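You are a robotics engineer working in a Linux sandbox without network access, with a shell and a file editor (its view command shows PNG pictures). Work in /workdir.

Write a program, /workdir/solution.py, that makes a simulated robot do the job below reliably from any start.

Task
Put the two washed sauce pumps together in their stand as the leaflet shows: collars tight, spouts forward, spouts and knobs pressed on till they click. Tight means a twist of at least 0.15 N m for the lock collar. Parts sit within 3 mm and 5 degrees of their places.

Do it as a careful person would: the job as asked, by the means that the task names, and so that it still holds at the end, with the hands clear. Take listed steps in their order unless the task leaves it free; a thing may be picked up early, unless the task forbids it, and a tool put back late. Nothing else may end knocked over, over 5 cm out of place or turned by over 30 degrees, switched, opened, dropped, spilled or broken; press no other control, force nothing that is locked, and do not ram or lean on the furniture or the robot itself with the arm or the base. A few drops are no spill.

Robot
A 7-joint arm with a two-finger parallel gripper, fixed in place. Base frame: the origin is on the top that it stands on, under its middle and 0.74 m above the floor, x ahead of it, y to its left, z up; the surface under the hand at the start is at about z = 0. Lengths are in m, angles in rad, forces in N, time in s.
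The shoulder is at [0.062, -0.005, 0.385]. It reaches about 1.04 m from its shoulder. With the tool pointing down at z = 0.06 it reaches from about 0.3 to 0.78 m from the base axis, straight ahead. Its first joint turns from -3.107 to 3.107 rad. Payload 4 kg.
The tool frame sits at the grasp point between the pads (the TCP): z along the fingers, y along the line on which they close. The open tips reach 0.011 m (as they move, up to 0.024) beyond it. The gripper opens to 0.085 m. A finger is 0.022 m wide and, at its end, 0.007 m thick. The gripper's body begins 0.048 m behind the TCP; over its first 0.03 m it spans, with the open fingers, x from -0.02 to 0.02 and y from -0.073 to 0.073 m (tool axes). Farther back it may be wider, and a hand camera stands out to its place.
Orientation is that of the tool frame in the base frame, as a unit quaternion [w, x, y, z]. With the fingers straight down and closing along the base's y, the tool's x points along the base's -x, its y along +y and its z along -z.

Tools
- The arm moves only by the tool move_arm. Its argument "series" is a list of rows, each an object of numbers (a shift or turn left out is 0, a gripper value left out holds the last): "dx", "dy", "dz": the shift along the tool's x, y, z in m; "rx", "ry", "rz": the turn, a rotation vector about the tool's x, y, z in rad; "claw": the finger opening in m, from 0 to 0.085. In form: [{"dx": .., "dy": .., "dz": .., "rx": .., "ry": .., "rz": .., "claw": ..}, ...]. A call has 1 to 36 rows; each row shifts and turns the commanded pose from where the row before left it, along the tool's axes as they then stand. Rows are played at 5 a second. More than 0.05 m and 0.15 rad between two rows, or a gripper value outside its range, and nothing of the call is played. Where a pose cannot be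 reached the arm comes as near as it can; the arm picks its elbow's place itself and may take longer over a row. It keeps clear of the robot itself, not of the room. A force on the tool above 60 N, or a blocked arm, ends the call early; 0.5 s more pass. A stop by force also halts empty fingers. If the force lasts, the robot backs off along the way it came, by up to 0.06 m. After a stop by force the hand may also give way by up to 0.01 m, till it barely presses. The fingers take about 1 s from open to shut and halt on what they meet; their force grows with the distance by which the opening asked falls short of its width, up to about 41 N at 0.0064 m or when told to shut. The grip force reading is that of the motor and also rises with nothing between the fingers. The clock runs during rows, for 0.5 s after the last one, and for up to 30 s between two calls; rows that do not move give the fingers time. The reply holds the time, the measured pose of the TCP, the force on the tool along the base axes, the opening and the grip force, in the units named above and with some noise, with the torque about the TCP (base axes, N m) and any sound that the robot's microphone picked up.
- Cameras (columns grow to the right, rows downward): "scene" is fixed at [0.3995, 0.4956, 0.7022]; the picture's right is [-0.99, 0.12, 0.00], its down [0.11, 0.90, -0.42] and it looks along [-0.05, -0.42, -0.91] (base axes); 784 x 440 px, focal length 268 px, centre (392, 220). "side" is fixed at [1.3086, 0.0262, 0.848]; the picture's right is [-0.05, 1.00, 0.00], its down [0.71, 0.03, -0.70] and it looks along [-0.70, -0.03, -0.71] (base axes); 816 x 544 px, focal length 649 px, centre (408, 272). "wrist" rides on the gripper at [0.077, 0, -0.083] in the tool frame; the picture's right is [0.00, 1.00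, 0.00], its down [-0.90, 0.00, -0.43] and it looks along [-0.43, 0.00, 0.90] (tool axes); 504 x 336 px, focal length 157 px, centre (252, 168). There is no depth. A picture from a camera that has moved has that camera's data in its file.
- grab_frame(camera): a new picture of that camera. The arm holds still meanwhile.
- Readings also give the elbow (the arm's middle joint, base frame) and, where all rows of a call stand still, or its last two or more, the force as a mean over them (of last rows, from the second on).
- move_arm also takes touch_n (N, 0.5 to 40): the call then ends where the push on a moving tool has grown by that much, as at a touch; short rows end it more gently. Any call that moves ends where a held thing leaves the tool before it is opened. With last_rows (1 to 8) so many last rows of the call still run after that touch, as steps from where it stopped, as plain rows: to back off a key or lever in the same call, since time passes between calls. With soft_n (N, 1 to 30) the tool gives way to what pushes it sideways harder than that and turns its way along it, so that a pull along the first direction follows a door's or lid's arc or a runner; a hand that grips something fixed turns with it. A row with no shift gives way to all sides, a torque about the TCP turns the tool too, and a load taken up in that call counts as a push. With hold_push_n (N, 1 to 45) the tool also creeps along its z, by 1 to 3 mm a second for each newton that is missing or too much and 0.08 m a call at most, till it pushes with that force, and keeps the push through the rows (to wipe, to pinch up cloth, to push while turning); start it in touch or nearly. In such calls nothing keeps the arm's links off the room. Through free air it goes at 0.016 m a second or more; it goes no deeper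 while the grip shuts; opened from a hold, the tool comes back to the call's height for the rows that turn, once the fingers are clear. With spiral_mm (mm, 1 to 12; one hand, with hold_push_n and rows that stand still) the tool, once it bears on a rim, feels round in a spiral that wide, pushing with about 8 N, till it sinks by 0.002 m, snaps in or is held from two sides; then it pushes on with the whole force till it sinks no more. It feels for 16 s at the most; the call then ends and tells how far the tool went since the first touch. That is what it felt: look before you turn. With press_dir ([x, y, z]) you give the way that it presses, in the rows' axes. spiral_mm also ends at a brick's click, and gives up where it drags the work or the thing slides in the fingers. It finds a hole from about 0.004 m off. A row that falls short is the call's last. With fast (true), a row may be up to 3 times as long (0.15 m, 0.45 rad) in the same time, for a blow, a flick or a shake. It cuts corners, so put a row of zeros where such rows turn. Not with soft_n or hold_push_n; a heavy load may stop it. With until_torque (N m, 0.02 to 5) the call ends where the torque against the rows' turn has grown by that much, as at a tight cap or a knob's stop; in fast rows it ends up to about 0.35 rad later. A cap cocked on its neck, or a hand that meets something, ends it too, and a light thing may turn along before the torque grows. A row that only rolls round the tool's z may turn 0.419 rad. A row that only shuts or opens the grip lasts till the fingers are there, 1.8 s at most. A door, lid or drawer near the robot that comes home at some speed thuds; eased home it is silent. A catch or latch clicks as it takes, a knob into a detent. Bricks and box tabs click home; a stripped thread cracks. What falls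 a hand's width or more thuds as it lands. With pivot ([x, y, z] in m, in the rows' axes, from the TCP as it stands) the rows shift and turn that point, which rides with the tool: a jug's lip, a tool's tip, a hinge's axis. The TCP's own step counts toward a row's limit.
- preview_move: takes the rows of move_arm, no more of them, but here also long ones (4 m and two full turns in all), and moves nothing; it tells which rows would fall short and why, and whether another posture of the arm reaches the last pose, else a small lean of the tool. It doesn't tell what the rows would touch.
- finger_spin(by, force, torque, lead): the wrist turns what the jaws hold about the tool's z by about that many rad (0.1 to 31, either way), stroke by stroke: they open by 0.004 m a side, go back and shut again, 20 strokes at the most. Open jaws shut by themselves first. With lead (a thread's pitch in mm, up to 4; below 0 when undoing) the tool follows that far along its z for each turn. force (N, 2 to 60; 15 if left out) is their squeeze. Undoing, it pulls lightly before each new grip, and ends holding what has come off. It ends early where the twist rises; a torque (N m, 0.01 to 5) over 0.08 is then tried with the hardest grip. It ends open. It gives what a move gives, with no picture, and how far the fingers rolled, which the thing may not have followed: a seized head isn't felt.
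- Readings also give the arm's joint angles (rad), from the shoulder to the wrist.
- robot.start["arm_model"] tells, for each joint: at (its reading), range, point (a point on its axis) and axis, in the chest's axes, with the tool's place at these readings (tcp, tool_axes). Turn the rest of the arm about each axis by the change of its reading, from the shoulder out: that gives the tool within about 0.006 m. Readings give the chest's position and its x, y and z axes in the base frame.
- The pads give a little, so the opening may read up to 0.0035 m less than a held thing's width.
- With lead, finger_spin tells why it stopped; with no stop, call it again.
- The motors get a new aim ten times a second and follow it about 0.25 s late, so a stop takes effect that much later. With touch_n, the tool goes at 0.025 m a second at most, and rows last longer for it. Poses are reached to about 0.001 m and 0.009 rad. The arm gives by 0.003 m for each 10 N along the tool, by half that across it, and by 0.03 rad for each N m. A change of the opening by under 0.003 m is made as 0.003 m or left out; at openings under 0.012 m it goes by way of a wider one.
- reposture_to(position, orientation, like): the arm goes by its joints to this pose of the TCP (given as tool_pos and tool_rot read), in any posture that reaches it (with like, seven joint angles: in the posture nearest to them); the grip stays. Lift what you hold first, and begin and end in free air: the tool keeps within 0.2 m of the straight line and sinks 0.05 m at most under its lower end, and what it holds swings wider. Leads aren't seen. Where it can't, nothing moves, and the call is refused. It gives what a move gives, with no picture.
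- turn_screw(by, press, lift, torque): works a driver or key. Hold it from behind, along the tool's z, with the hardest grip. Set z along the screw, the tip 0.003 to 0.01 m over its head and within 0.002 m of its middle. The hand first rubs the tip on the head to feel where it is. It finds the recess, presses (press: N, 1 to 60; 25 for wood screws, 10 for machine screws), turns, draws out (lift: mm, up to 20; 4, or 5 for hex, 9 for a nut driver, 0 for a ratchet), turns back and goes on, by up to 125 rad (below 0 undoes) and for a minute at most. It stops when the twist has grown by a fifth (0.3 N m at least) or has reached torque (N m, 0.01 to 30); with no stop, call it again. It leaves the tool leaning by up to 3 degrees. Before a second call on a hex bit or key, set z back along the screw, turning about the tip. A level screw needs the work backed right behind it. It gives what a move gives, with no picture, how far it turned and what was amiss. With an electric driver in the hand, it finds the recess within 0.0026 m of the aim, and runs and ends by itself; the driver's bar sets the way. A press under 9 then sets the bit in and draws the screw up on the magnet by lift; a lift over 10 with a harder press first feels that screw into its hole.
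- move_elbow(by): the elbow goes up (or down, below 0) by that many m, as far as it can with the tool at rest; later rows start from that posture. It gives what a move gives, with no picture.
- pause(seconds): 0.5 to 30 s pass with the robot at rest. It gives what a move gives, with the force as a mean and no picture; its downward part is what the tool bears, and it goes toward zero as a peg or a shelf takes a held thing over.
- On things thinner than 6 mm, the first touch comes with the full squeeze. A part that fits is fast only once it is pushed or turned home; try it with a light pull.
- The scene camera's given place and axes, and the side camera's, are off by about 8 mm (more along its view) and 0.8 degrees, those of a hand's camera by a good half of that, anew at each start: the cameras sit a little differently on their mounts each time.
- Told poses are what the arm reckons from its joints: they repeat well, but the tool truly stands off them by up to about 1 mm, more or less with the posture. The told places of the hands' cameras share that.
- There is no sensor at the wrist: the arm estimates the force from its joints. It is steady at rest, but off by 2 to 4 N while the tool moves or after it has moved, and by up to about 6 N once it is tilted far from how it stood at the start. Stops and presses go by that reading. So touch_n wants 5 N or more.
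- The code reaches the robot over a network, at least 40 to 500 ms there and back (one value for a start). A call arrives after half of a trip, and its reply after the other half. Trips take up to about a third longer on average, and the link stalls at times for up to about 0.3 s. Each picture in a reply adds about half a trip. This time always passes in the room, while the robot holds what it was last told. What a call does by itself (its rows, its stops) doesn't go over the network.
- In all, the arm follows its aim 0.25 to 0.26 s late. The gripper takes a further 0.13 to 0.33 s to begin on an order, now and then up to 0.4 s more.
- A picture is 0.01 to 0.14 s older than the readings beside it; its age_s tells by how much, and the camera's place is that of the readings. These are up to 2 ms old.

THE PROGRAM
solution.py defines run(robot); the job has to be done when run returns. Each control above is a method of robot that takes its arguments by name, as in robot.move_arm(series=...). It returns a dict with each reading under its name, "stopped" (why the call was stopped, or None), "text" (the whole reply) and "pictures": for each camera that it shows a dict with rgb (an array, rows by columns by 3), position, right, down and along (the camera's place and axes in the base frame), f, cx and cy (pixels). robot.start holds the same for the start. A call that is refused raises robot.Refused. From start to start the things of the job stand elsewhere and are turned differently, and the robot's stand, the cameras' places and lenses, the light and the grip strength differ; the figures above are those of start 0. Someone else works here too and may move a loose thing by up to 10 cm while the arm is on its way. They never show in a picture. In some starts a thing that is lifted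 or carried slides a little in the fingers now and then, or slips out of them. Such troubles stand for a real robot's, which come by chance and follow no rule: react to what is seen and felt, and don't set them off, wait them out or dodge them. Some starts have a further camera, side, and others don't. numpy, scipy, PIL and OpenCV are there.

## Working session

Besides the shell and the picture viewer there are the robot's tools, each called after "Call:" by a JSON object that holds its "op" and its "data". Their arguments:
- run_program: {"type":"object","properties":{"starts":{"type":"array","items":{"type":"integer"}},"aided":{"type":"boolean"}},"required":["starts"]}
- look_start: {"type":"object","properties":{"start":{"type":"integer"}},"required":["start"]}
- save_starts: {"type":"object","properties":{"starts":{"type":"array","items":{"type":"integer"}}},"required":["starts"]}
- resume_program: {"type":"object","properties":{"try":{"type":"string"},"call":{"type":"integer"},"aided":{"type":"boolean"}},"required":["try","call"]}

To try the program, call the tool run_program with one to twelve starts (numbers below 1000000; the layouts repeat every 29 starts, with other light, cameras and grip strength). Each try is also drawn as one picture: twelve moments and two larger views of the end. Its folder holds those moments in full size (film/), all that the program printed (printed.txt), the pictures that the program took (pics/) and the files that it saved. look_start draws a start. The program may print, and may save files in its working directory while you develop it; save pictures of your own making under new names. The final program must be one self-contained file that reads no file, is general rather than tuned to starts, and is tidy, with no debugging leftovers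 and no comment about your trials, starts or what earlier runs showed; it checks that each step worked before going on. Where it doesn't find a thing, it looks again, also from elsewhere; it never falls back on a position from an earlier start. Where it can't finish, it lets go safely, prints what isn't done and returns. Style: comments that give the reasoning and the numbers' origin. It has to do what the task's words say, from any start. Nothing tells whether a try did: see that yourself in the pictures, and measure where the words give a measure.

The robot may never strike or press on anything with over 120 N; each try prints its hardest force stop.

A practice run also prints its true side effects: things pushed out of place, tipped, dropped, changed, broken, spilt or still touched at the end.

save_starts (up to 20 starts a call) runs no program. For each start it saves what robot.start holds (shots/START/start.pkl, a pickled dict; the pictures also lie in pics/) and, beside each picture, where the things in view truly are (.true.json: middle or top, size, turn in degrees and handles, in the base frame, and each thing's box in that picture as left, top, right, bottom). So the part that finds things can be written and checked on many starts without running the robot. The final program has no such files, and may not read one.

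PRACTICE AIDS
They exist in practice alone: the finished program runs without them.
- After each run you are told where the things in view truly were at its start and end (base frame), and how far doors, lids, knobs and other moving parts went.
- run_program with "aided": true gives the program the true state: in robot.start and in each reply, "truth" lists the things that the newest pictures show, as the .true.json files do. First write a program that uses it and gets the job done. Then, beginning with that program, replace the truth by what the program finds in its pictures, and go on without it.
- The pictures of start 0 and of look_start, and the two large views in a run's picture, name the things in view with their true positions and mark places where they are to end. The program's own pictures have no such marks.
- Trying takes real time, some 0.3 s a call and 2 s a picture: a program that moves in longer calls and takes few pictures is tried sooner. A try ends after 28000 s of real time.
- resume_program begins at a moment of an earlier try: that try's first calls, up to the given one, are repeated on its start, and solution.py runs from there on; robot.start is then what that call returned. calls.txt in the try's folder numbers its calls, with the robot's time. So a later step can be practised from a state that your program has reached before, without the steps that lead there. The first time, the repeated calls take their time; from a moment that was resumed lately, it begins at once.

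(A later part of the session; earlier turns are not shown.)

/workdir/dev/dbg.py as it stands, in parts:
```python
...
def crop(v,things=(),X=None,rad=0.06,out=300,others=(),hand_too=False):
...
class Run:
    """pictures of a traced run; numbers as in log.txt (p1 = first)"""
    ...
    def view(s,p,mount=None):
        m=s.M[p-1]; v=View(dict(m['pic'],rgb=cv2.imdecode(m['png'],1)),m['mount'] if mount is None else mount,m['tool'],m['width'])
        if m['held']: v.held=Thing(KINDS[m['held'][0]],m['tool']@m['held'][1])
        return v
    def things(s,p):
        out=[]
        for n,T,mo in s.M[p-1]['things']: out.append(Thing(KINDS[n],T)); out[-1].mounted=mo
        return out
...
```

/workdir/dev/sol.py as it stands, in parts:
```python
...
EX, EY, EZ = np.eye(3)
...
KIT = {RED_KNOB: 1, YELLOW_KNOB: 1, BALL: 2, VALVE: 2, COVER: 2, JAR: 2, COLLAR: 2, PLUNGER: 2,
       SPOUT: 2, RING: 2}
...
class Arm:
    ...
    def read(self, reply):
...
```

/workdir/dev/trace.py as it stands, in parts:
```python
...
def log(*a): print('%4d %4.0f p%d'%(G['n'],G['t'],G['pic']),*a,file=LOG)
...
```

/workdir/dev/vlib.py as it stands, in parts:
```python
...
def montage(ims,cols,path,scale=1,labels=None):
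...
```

Call:
{"op": "run_program", "data": {"starts": [4,3], "aided": true}}

```text
start 4: the program ran to its end; ended at 1701 s after 986 calls; force stops 0; side effects: sp knob0 on the floor; picture: runs/021_start4/film.png
truly, at the start (base frame, m): sauce jar middle [0.726, -0.152, 0.062], turned 34.0 degrees; pump cover middle [0.737, -0.382, 0.055], turned -35.0 degrees; pump plunger middle [0.327, 0.012, 0.077], turned -45.0 degrees; portion ring middle [0.544, 0.132, 0.008], turned 109.0 degrees; outlet valve middle [0.358, 0.338, 0.007], turned 45.0 degrees; sauce jar middle [0.67, -0.012, 0.059], turned 26.0 degrees; pump cover middle [0.576, -0.212, 0.063], turned 130.0 degrees; valve ball middle [0.463, 0.156, 0.017], turned -51.0 degrees; pump plunger middle [0.286, 0.054, 0.077], turned -45.0 degrees; portion ring middle [0.216, 0.132, 0.016], turned 111.0 degrees; outlet valve middle [0.563, 0.069, 0.011], turned 93.0 degrees; lock collar middle [0.384, 0.182, 0.017], turned -45.0 degrees; ketchup knob middle [0.295, 0.18, 0.021], turned -41.0 degrees; sauce spout middle [0.249, 0.098, 0.04], turned 135.0 degrees; lock collar middle [0.329, 0.135, 0.017], turned -45.0 degrees; mustard knob middle [0.384, 0.087, 0.021], turned -45.0 degrees
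truly, at the end (base frame, m): sauce jar middle [0.479, -0.004, 0.062], turned 135.0 degrees; pump cover middle [0.478, -0.003, 0.081], turned 135.0 degrees; pump plunger middle [0.533, -0.086, 0.123], turned -52.0 degrees; portion ring middle [0.534, -0.086, 0.149], turned 17.0 degrees; outlet valve middle [0.358, 0.338, 0.007], turned 45.0 degrees; sauce jar middle [0.546, -0.073, 0.062], turned -45.0 degrees; pump cover middle [0.546, -0.073, 0.081], turned 135.0 degrees; valve ball middle [0.465, -0.015, 0.041], turned -176.0 degrees; pump plunger middle [0.466, -0.016, 0.123], turned 2.0 degrees; portion ring middle [0.466, -0.016, 0.149], turned -81.0 degrees; outlet valve middle [0.627, 0.093, 0.011], turned 84.0 degrees; lock collar middle [0.466, -0.016, 0.132], turned 74.0 degrees; ketchup knob middle [2.082, -0.43, -0.727], turned 59.0 degrees; sauce spout middle [0.249, 0.098, 0.04], turned 135.0 degrees; lock collar middle [0.534, -0.086, 0.132], turned -133.0 degrees; mustard knob middle [0.384, 0.087, 0.021], turned -45.0 degrees
trying again: the ring does not sit right
trying again: the red knob is not seen in its place
trying again: no red knob was found
trying again: no red knob was found
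trying again: no red knob was found
trying again: no red knob was found
trying again: no red knob was found
trying again: no red knob was found
Stopped, as no red knob was found. Not done: red knob in place (red knob pump), knob pressed on (red knob pump), yellow knob in place (yellow knob pump), knob pressed on (yellow knob pump), valve in place (red knob pump), valve in place (yellow knob pump), spout in place (red knob pump), spout pressed on (red knob pump), spout in place (yellow knob pump), spout pressed on (yellow knob pump), centred at the end (red knob pump), centred at the end (yellow knob pump).

start 3: the program ran to its end; ended at 1259 s after 856 calls; force stops 0; side effects: wa jet1 tipped; wa jet1 was pushed out of place; picture: runs/021_start3/film.png
truly, at the start (base frame, m): sauce jar middle [0.839, -0.134, 0.062], turned -115.0 degrees; pump cover middle [0.731, -0.428, 0.029], turned 124.0 degrees; valve ball middle [0.635, 0.099, 0.009], turned 37.0 degrees; pump plunger middle [0.363, 0.048, 0.077], turned -45.0 degrees; portion ring middle [0.416, -0.011, 0.008], turned 86.0 degrees; outlet valve middle [0.639, 0.044, 0.011], turned 159.0 degrees; sauce jar middle [0.71, -0.016, 0.06], turned 138.0 degrees; pump cover middle [0.682, -0.221, 0.063], turned -70.0 degrees; valve ball middle [0.412, -0.073, 0.009], turned 21.0 degrees; pump plunger middle [0.321, 0.089, 0.077], turned -45.0 degrees; portion ring middle [0.583, 0.164, 0.008], turned 52.0 degrees; outlet valve middle [0.257, 0.161, 0.019], turned -45.0 degrees; lock collar middle [0.419, 0.217, 0.017], turned -45.0 degrees; ketchup knob middle [0.368, 0.269, 0.021], turned -45.0 degrees; sauce spout middle [0.284, 0.133, 0.04], turned 135.0 degrees; lock collar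 middle [0.364, 0.171, 0.017], turned -45.0 degrees
truly, at the end (base frame, m): sauce jar middle [0.515, 0.031, 0.062], turned -45.0 degrees; pump cover middle [0.515, 0.031, 0.081], turned 134.0 degrees; valve ball middle [0.504, 0.018, 0.041], turned 160.0 degrees; pump plunger middle [0.571, -0.05, 0.123], turned -54.0 degrees; portion ring middle [0.571, -0.05, 0.149], turned -97.0 degrees; outlet valve middle [0.608, -0.015, 0.131], turned 174.0 degrees; sauce jar middle [0.583, -0.037, 0.062], turned 135.0 degrees; pump cover middle [0.584, -0.038, 0.081], turned 135.0 degrees; valve ball middle [0.571, -0.051, 0.041], turned 160.0 degrees; pump plunger middle [0.503, 0.019, 0.123], turned 130.0 degrees; portion ring middle [0.503, 0.019, 0.149], turned 17.0 degrees; outlet valve middle [0.539, 0.054, 0.131], turned 15.0 degrees; lock collar middle [0.502, 0.019, 0.132], turned 103.0 degrees; ketchup knob middle [0.571, -0.05, 0.195], turned 130.0 degrees; sauce spout middle [0.624, 0.003, 0.152], turned 135.0 degrees; lock collar middle [0.571, -0.05, 0.132], turned 128.0 degrees
trying again: the part slipped out of the fingers
trying again: the part slipped out of the fingers
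Both pumps are assembled.
```

```bash
cd /workdir/runs/021_start4; awk '/mount ring/{f=1} f' log.txt | cut -c1-140 | head -48; grep -n "centre\|collar high" log.txt; cd ../021_start3; grep -B7 -A9 "RECOVER" log.txt | cut -c1-140
```

```text
 415  860 p95 == mount ring real 763
 421  870 p97  seen ring [545.7 132.7 8.0] y-119 t0.0 err[1.7 0.7 -0.0] b0.65
 423  875 p97  plan 0.2 w24 lean 0/0 open 46/36 -> cover
 430  887 p98  took ring [546.2 132.2 7.9] y151 t0.0 err[2.2 0.2 -0.1] moved [0.5 -0.4 -0.1] w23.2
 432  892 p99  inhand ring [537.3 -84.7 230.7] y60 t0.5 err[1.4 -0.7 -1.3] d [-1.9 -1.8 0.3] [-0.1  0.8  0. ] s0.47
 432  892 p99  aim mouth [0.2 -0.3 50.1] seat [0.8 -0.2 0.1]
 467  941 p99  short 0.3 off [-1.7 -2.2]
 473  950 p101  measured cover [548.0 -71.9 80.0] y45 t0.0 err[2.0 1.1 -1.0] off[0.6 0.1]
 473  950 p101  accept ring [534.6 -84.9 145.5] y60 t0.5 err[1.7 0.1 -3.5] rel [-1.6 0.2 -2.5]
 473  950 p101 == mount ring real 879
 479  960 p103  seen ring [218.6 132.1 16.0] y-7 t0.0 err[2.6 -0.0 -0.0] b0.70
 481  969 p103  plan 5.1 w24 lean 30/30 open 46/36 -> cover
 488  981 p104  took ring [218.3 132.3 15.9] y-97 t0.0 err[2.2 0.3 -0.1] moved [-0.3 0.3 -0.1] w24.1
 490  987 p105  inhand ring [466.1 -15.6 233.6] y75 t1.8 err[1.1 -2.6 -0.4] d [-0.3 -1.2 0.2] [-0.1 -2.   0. ] s0.60
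 490  987 p105  aim mouth [-0.4 1.1 50.1] seat [0.7 0.6 0.1]
 535 1050 p105  short 1.5 off [-1.3 -3.2]
 541 1059 p107  measured cover [479.5 -2.2 80.2] y45 t0.1 err[1.6 0.8 -0.8] off[1.2 0.2]
 541 1059 p107 RECOVER the ring does not sit right
 547 1066 p109  seen ring [467.5 -15.7 148.1] y-132 t4.6 err[1.5 0.4 -0.9] b0.65
 551 1072 p111  measured cover [479.6 -2.4 80.2] y45 t0.1 err[1.6 0.7 -0.8] off[1.1 0.0]
 551 1072 p111  accept ring [467.5 -15.5 145.4] y-132 t4.2 err[1.5 0.5 -3.6] rel [-0.4 -0.7 -2.9]
 551 1072 p111 == mount red knob real 1047
 557 1079 p113  seen red knob [296.8 180.7 21.0] y13 t0.0 err[1.8 0.7 -0.0] b0.80
 559 1083 p113  plan 0.0 w36 lean 0/0 open 58/48 -> cover
 566 1095 p114  took red knob [296.8 181.1 20.9] y-167 t0.0 err[1.8 1.1 -0.1] moved [-0.0 0.4 -0.0] w35.7
 568 1101 p115  inhand red knob [541.8 -78.2 231.4] y60 t23.4 err[1.0 0.6 -4.7] d [-7.0 -1.1 4.0] [ -0.1 -23.2  -0. ] s0.58
 568 1101 p115  aim mouth [-0.6 -1.0 8.1] seat [0.1 0.5 0.1]
 570 1104 p116  inhand red knob [535.4 -84.5 238.1] y59 t1.7 err[1.4 0.4 -6.9] d [0.2 -0.2 0.5] [-0.1 -2.  -0. ] s0.49
 570 1104 p116  aim mouth [-0.1 -0.8 8.1] seat [0.0 -0.3 0.1]
 619 1170 p116  short 3.7 off [2.6 0.7]
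 621 1173 p116 HEARD thud, thud
 625 1178 p118  measured cover [548.0 -72.5 79.9] y45 t0.0 err[2.0 0.5 -1.1] off[0.2 -0.2]
 625 1178 p118 RECOVER the red knob is not seen in its place
 685 1262 p138 !! hunt no red knob was found
 685 1262 p138 RECOVER no red knob was found
 745 1349 p158 !! hunt no red knob was found
 745 1349 p158 RECOVER no red knob was found
 805 1437 p178 !! hunt no red knob was found
 805 1437 p178 RECOVER no red knob was found
 865 1523 p198 !! hunt no red knob was found
 865 1523 p198 RECOVER no red knob was found
 925 1609 p218 !! hunt no red knob was found
 925 1609 p218 RECOVER no red knob was found
 985 1696 p238 !! hunt no red knob was found
 985 1696 p238 RECOVER no red knob was found
 986 1701 p238 end real 1488
92: 340  659 p83  collar high -2.2
93: 340  659 p83 == centre  real 518
107: 398  832 p93  collar high -1.5
108: 398  832 p93 == centre  real 738
 124  173 p31  short 2.0 off [-0.0 -0.5]
 130  179 p33  measured jar [582.7 -40.4 61.2] y-132 t0.2 err[0.7 -1.4 -0.8] off[-1.4 -1.2]
 130  179 p33  accept cover [582.0 -40.7 79.8] y45 t0.4 err[-0.2 -1.9 -1.3] rel [-0.2 0.4 -0.4]
 130  179 p33 == mount cover real 144
 136  185 p35  seen cover [730.8 -430.5 27.9] y12 t79.2 err[4.2 -3.7 5.7] b0.51
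 138  192 p35  plan 16.4 w33 lean 49/75 open 55/45 -> jar mat rest t0
 145  201 p36 !! take the part slipped out of the fingers
 145  201 p36 RECOVER the part slipped out of the fingers
 158  219 p40  hunted ['cover [738.0 -440.5 27.4] y4 t80.5 err[-1.4 -1.1 3.4]']
 164  228 p42  seen cover [737.5 -440.8 27.4] y5 t79.6 err[-1.9 -1.5 4.0] b0.50
 166  237 p42  plan 14.5 w33 lean 37/75 open 55/45 -> jar mat rest t0
 173  246 p43  took cover [737.9 -440.9 27.8] y5 t79.2 err[-1.3 -1.7 4.7] moved [0.4 -0.1 0.5] w32.8
 175  250 p44  inhand cover [804.3 -103.9 97.6] y16 t0.6 err[0.3 -2.2 0.5] d [-1.1 0.3 -0.1] [ 1.2 -0.1  0.1] s0.47
 175  250 p44  aim mouth [0.0 0.0 0.0] seat [0.0 0.0 0.0]
 180  256 p44  short 0.4 off [0.4 -0.5]
 188  264 p46  seen cover [802.9 -104.3 62.8] y14 t0.7 err[0.5 -2.3 -0.4] b0.66
 190  268 p46  plan 0.6 w62 lean 16/16 open 84/74 -> jar
--
 500  804 p107  short -0.3 off [-0.5 -0.5]
 506  810 p109  measured cover [515.1 30.4 81.2] y45 t0.3 err[0.4 -1.5 0.2] off[0.7 -0.6]
 506  810 p109  accept ring [503.4 17.6 147.4] y89 t0.8 err[0.4 -1.4 -1.6] rel [-0.7 -0.6 -1.9]
 506  810 p109 == mount red knob real 786
 512  815 p111  seen red knob [367.8 267.2 21.0] y-73 t0.0 err[-0.2 -1.8 -0.0] b0.82
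 514  816 p111  plan 0.0 w36 lean 0/0 open 58/48 -> cover
 521  825 p112  took red knob [368.0 267.0 20.9] y122 t0.0 err[0.0 -2.0 -0.1] moved [0.2 -0.1 -0.0] w35.2
 522  826 p112 RECOVER the part slipped out of the fingers
 535  842 p116  hunted ['red knob [384.3 256.1 21.0] y65 t0.0 err[1.3 -1.9 -0.0]']
 541  849 p118  seen red knob [383.8 256.1 21.0] y75 t0.0 err[0.8 -1.9 -0.0] b0.82
 543  852 p118  plan 0.0 w36 lean 0/0 open 58/48 -> cover
 550  861 p119  took red knob [383.9 256.1 20.9] y-120 t0.0 err[0.9 -1.8 -0.1] moved [0.1 0.0 -0.0] w36.0
 552  867 p120  inhand red knob [573.8 -54.2 237.3] y61 t0.3 err[0.8 -1.2 -0.7] d [1.6 -1.0 0.8] [-0.1 -0.  -0. ] s0.59
 552  867 p120  aim mouth [-0.7 0.3 8.1] seat [0.2 0.6 0.1]
 567  881 p120  short -0.4 off [-0.6 -0.8]
 573  887 p122  measured cover [585.0 -39.9 80.7] y45 t0.2 err[1.1 -1.8 -0.3] off[0.7 -2.3]
 573  887 p122  accept red knob [572.0 -52.5 194.7] y60 t0.4 err[1.0 -1.5 -1.3] rel [-1.5 0.4 -1.0]
```

View /workdir/runs/021_start3/film.png

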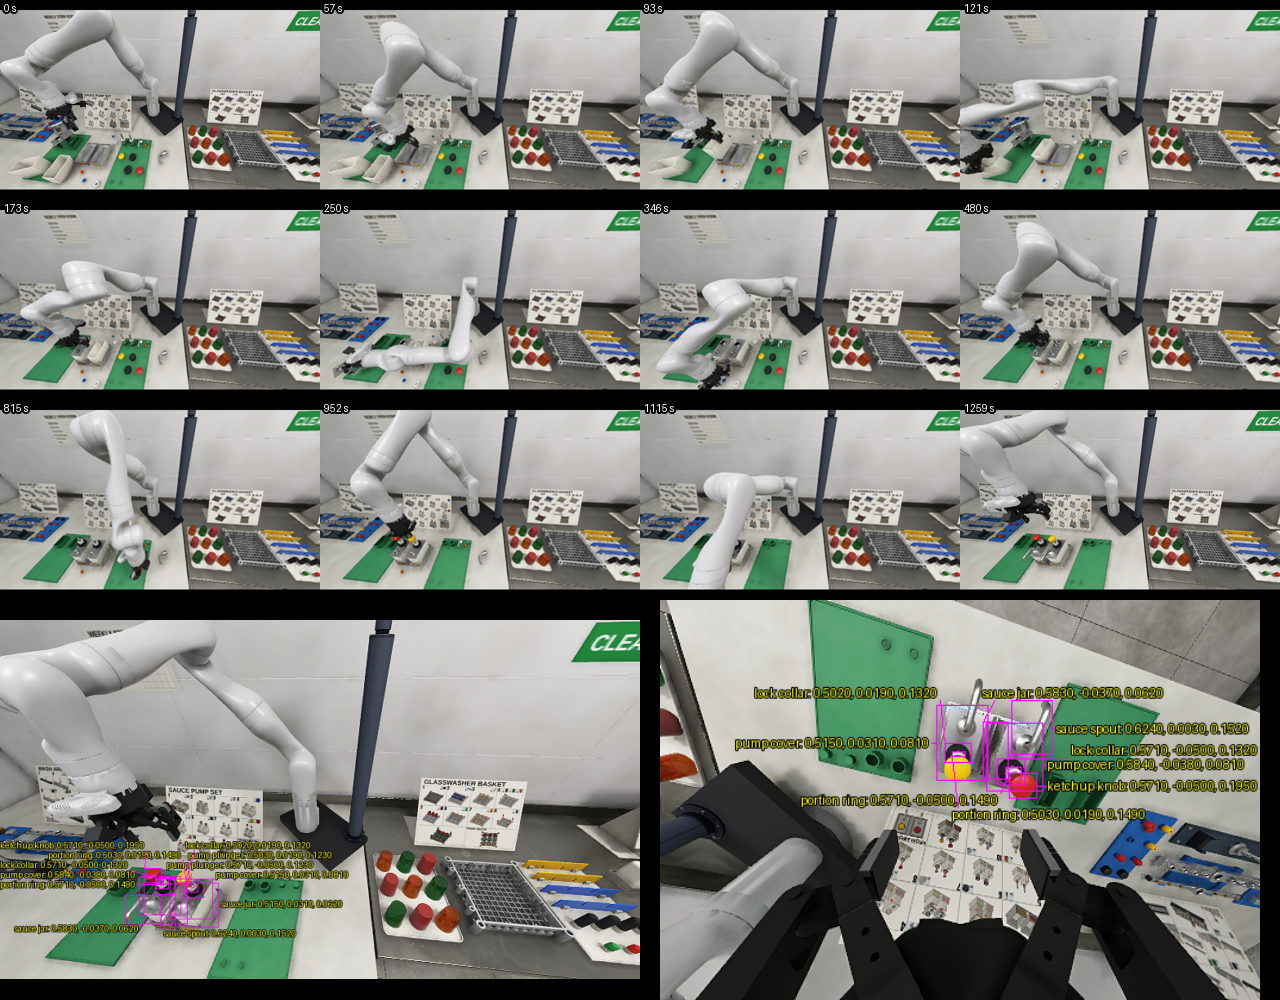

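```bash
cd /workdir/runs; for r in 020_start7 021_start4 021_start3; do echo $r; grep survey $r/log.txt; python3 - $r <<'EOF'
import sys,re
L=open(sys.argv[1]+'/log.txt').read().split('\n')
for i,l in enumerate(L):
    if ' inhand ' in l and 'short' in L[i+2]:
        n=int(L[i+2].split()[0])-int(l.split()[0])
        print(l.split()[2],l.split()[4],re.search(r'err\[.*?\]',l).group(0)[3:] if 'err' in l else '',l[l.index(' d ['):l.index(']',l.index(' d ['))+1],l.split()[-1],'|',L[i+1][L[i+1].index('mouth'):].split('seat')[0],'|',n,L[i+2][L[i+2].index('short'):])
EOF
done
```

```text
020_start7
  46   76 p15 survey [] [0.7 -0.2 9.0]
p19 jar [-1.8 0.2 -1.3]  d [-0.8 0.4 -0.6] s0.48 | mouth [-1.5 -0.2 39.2]  | 5 short -0.4 off [0.4 0.0]
p25 jar [-1.5 0.2 -1.3]  d [-0.6 0.9 0.5] s0.67 | mouth [-0.4 -1.2 39.0]  | 5 short -1.7 off [0.4 -0.3]
p31 cover [-1.0 0.3 0.5]  d [-0.9 0.8 0.1] s0.56 | mouth [-0.1 -0.2 90.0]  | 5 short 2.2 off [-0.5 0.3]
p37 cover [-0.5 0.5 -0.4]  d [-0.6 0.0 -0.6] s0.61 | mouth [0.1 0.2 90.0]  | 5 short 0.7 off [-0.1 1.2]
p43 ball [-1.6 -1.0 -1.4]  d [2.0 0.9 0.6] s0.48 | mouth [0.1 -0.2 2.0]  | 5 short 0.5 off [-0.0 -0.3]
p49 ball [-1.3 -0.2 -1.3]  d [0.9 1.2 0.4] s0.50 | mouth [-0.1 0.3 1.9]  | 5 short -0.3 off [-0.3 -0.2]
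p55 plunger [-1.1 -1.4 -1.4]  d [0.4 0.3 -0.0] s0.49 | mouth [0.3 -0.1 82.0]  | 5 short -1.5 off [1.4 -0.1]
p61 plunger [-1.4 -1.3 -0.9]  d [1.4 1.2 -0.1] s0.52 | mouth [0.4 -0.3 82.0]  | 5 short -0.9 off [1.1 1.1]
p67 collar [-0.7 0.1 -1.4]  d [1.4 1.1 1.0] s0.59 | mouth [0.2 -0.2 64.1]  | 11 short -1.3 off [-1.1 -1.2]
p75 collar [-1.6 -0.6 -0.8]  d [1.7 1.5 1.0] s0.60 | mouth [0.3 0.7 64.0]  | 15 short -1.4 off [-0.4 -1.0]
p83 ring [-1.5 -0.2 -1.1]  d [2.2 1.0 0.7] s0.55 | mouth [-0.4 -0.8 50.1]  | 5 short -1.2 off [-1.0 0.3]
p89 ring [-1.6 -0.8 -0.3]  d [0.1 1.6 0.5] s0.60 | mouth [-0.8 -1.3 50.0]  | 5 short -0.8 off [0.2 0.5]
p95 red [-0.8 -0.5 -1.6]  d [0.6 0.9 0.8] s0.58 | mouth [-0.5 0.2 8.1]  | 2 short -1.4 off [-0.2 0.1]
p101 yellow   d [-0.2 1.8 1.0] s0.56 | mouth [-1.2 -1.3 8.0]  | 15 short -1.0 off [-0.2 -1.3]
p107 valve [-0.1 -0.7 -0.6]  d [1.6 -0.4 0.0] s0.37 | mouth [0.1 -0.0 8.1]  | 3 short 1.5 off [1.4 -0.1]
p113 valve [0.2 -0.3 -0.2]  d [1.4 -0.1 0.1] s0.29 | mouth [0.9 0.0 8.0]  | 5 short 1.3 off [1.1 0.1]
p119 spout   d [-0.1 0.7 -0.4] s0.57 | mouth [-0.2 -0.5 21.0]  | 5 short -1.3 off [0.6 0.3]
p126 spout [-1.8 3.2 -0.4]  d [0.1 0.1 -0.3] s0.51 | mouth [0.1 0.8 21.0]  | 5 short 0.6 off [-0.0 0.2]
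021_start4
  76  133 p25 survey [] [-1.0 -3.4 0.5]
p29 jar [1.3 1.5 -2.3]  d [1.5 -0.0 -0.0] s0.44 | mouth [-1.1 -0.5 39.1]  | 3 short -1.7 off [0.5 0.0]
p35 jar [1.0 -0.2 -1.2]  d [1.9 -0.2 0.2] s0.56 | mouth [0.4 0.2 39.0]  | 3 short -0.3 off [0.4 -0.2]
p41 cover [0.9 1.3 -0.5]  d [-0.3 0.3 0.1] s0.50 | mouth [-0.2 -0.4 90.0]  | 5 short 1.1 off [0.7 0.3]
p48 cover [0.3 -2.3 -3.3]  d [-0.4 0.2 0.1] s0.53 | mouth [-0.1 0.1 90.0]  | 5 short -0.2 off [-0.5 -0.2]
p55 ball [2.8 2.7 -6.7]  d [-0.1 -0.5 0.3] s0.40 | mouth [0.6 -0.7 2.0]  | 5 short -0.4 off [-1.0 0.1]
p61 ball [-0.2 -1.0 -1.0]  d [-2.1 -0.6 -0.1] s0.39 | mouth [0.6 -0.1 2.0]  | 3 short -0.0 off [0.1 -0.2]
p67 plunger [1.6 0.1 -2.8]  d [0.5 -0.3 0.0] s0.43 | mouth [0.6 0.1 82.0]  | 5 short -1.1 off [-0.2 1.0]
p73 plunger [3.1 0.9 -1.8]  d [1.1 -0.5 -0.0] s0.46 | mouth [-1.0 0.2 82.0]  | 5 short 0.5 off [0.3 0.2]
p79 collar [1.0 -0.3 -2.2]  d [-2.4 -1.2 1.2] s0.52 | mouth [0.1 1.0 64.0]  | 5 short -0.3 off [-1.0 0.2]
p89 collar [3.2 2.0 -4.8]  d [-5.0 -1.6 2.4] s0.56 | mouth [-0.2 -1.1 64.0]  | 5 short -2.6 off [-0.5 0.3]
p99 ring [1.4 -0.7 -1.3]  d [-1.9 -1.8 0.3] s0.47 | mouth [0.2 -0.3 50.1]  | 35 short 0.3 off [-1.7 -2.2]
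p105 ring [1.1 -2.6 -0.4]  d [-0.3 -1.2 0.2] s0.60 | mouth [-0.4 1.1 50.1]  | 45 short 1.5 off [-1.3 -3.2]
p116 red [1.4 0.4 -6.9]  d [0.2 -0.2 0.5] s0.49 | mouth [-0.1 -0.8 8.1]  | 49 short 3.7 off [2.6 0.7]
021_start3
  46   69 p15 survey [] [-0.5 0.2 -9.6]
p19 jar [-0.5 -1.4 -0.6]  d [0.2 0.7 -0.6] s0.48 | mouth [-1.0 -1.2 39.1]  | 5 short -1.4 off [0.3 0.2]
p25 jar [0.6 -0.7 -1.6]  d [-1.1 1.0 0.1] s0.60 | mouth [-0.0 -0.5 39.0]  | 5 short 0.3 off [0.1 1.1]
p31 cover [2.5 1.5 -2.3]  d [-2.3 -0.6 7.0] s0.52 | mouth [-0.5 -0.6 90.0]  | 5 short 2.0 off [-0.0 -0.5]
p44 cover [0.3 -2.2 0.5]  d [-1.1 0.3 -0.1] s0.47 | mouth [0.0 0.0 0.0]  | 5 short 0.4 off [0.4 -0.5]
p48 cover [0.8 -2.4 -0.9]  d [-0.7 0.9 -0.1] s0.61 | mouth [0.0 0.0 90.0]  | 5 short 0.8 off [0.6 -2.5]
p54 ball [0.4 -0.5 -1.0]  d [2.7 -0.8 0.4] s0.44 | mouth [-0.0 -0.3 2.0]  | 5 short -0.6 off [-0.4 -0.1]
p60 ball [0.1 -1.8 -0.5]  d [-0.9 -0.6 0.2] s0.48 | mouth [-0.2 0.6 1.9]  | 2 short 0.2 off [0.4 0.1]
p66 plunger [0.1 -2.5 -0.9]  d [-0.0 -0.7 0.0] s0.50 | mouth [0.2 -0.0 82.0]  | 5 short 0.3 off [0.6 0.5]
p73 plunger [-0.2 4.6 -5.9]  d [-5.9 -0.3 -0.4] s0.54 | mouth [0.0 0.0 82.0]  | 5 short -4.5 off [-0.5 -0.6]
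p81 collar [0.1 -1.7 -1.0]  d [1.2 -1.2 1.2] s0.55 | mouth [0.2 0.0 64.0]  | 10 short -0.4 off [0.1 1.4]
p93 collar [0.4 -0.9 -1.1]  d [2.6 -0.5 1.0] s0.62 | mouth [-0.2 -0.2 64.0]  | 10 short -1.0 off [-0.0 1.6]
p101 ring [0.4 -1.5 -0.6]  d [1.5 -0.9 0.5] s0.49 | mouth [1.2 0.5 50.1]  | 5 short -0.4 off [-0.3 0.2]
p107 ring [0.6 -2.3 -0.9]  d [-0.6 -0.6 0.2] s0.59 | mouth [0.5 -0.9 50.0]  | 5 short -0.3 off [-0.5 -0.5]
p120 red [0.8 -1.2 -0.7]  d [1.6 -1.0 0.8] s0.59 | mouth [-0.7 0.3 8.1]  | 15 short -0.4 off [-0.6 -0.8]
p126 yellow   d [-0.0 -0.3 0.5] s0.54 | mouth [0.2 -1.0 8.0]  | 20 short -0.4 off [-1.0 -0.3]
p132 valve [0.1 -1.1 -0.5]  d [0.6 -0.5 0.0] s0.39 | mouth [0.4 0.1 8.1]  | 5 short 0.3 off [0.2 0.6]
p138 valve [0.5 -1.6 0.5]  d [-1.9 0.9 -0.1] s0.35 | mouth [0.2 0.7 8.0]  | 5 short 0.1 off [0.5 0.1]
p144 spout [-1.1 -4.2 -2.0]  d [-0.0 0.9 -0.1] s0.53 | mouth [0.1 0.3 21.0]  | 5 short -1.0 off [-0.2 0.0]
p151 spout   d [-0.9 -0.4 0.7] s0.49 | mouth [0.0 0.1 21.0]  | 5 short 1.8 off [0.2 -0.7]
p155 spout   d [-1.0 1.1 0.0] s0.53 | mouth [-0.5 -0.4 21.0]  | 5 short 0.3 off [0.9 0.1]
```

```bash
cd /workdir/dev; python3 -c "
from dbg import *
R=Run('021_start4'); ims=[]
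for p in (99,105,115,116):
    v=R.view(p); T=R.things(p); ims.append(crop(v,[t for t in T if t.kind in KIT]+[v.held],v.held.middle-EZ*0.02,0.055,400,T))
montage(ims,4,'/tmp/a.png')"
```

```text
(no output)
```

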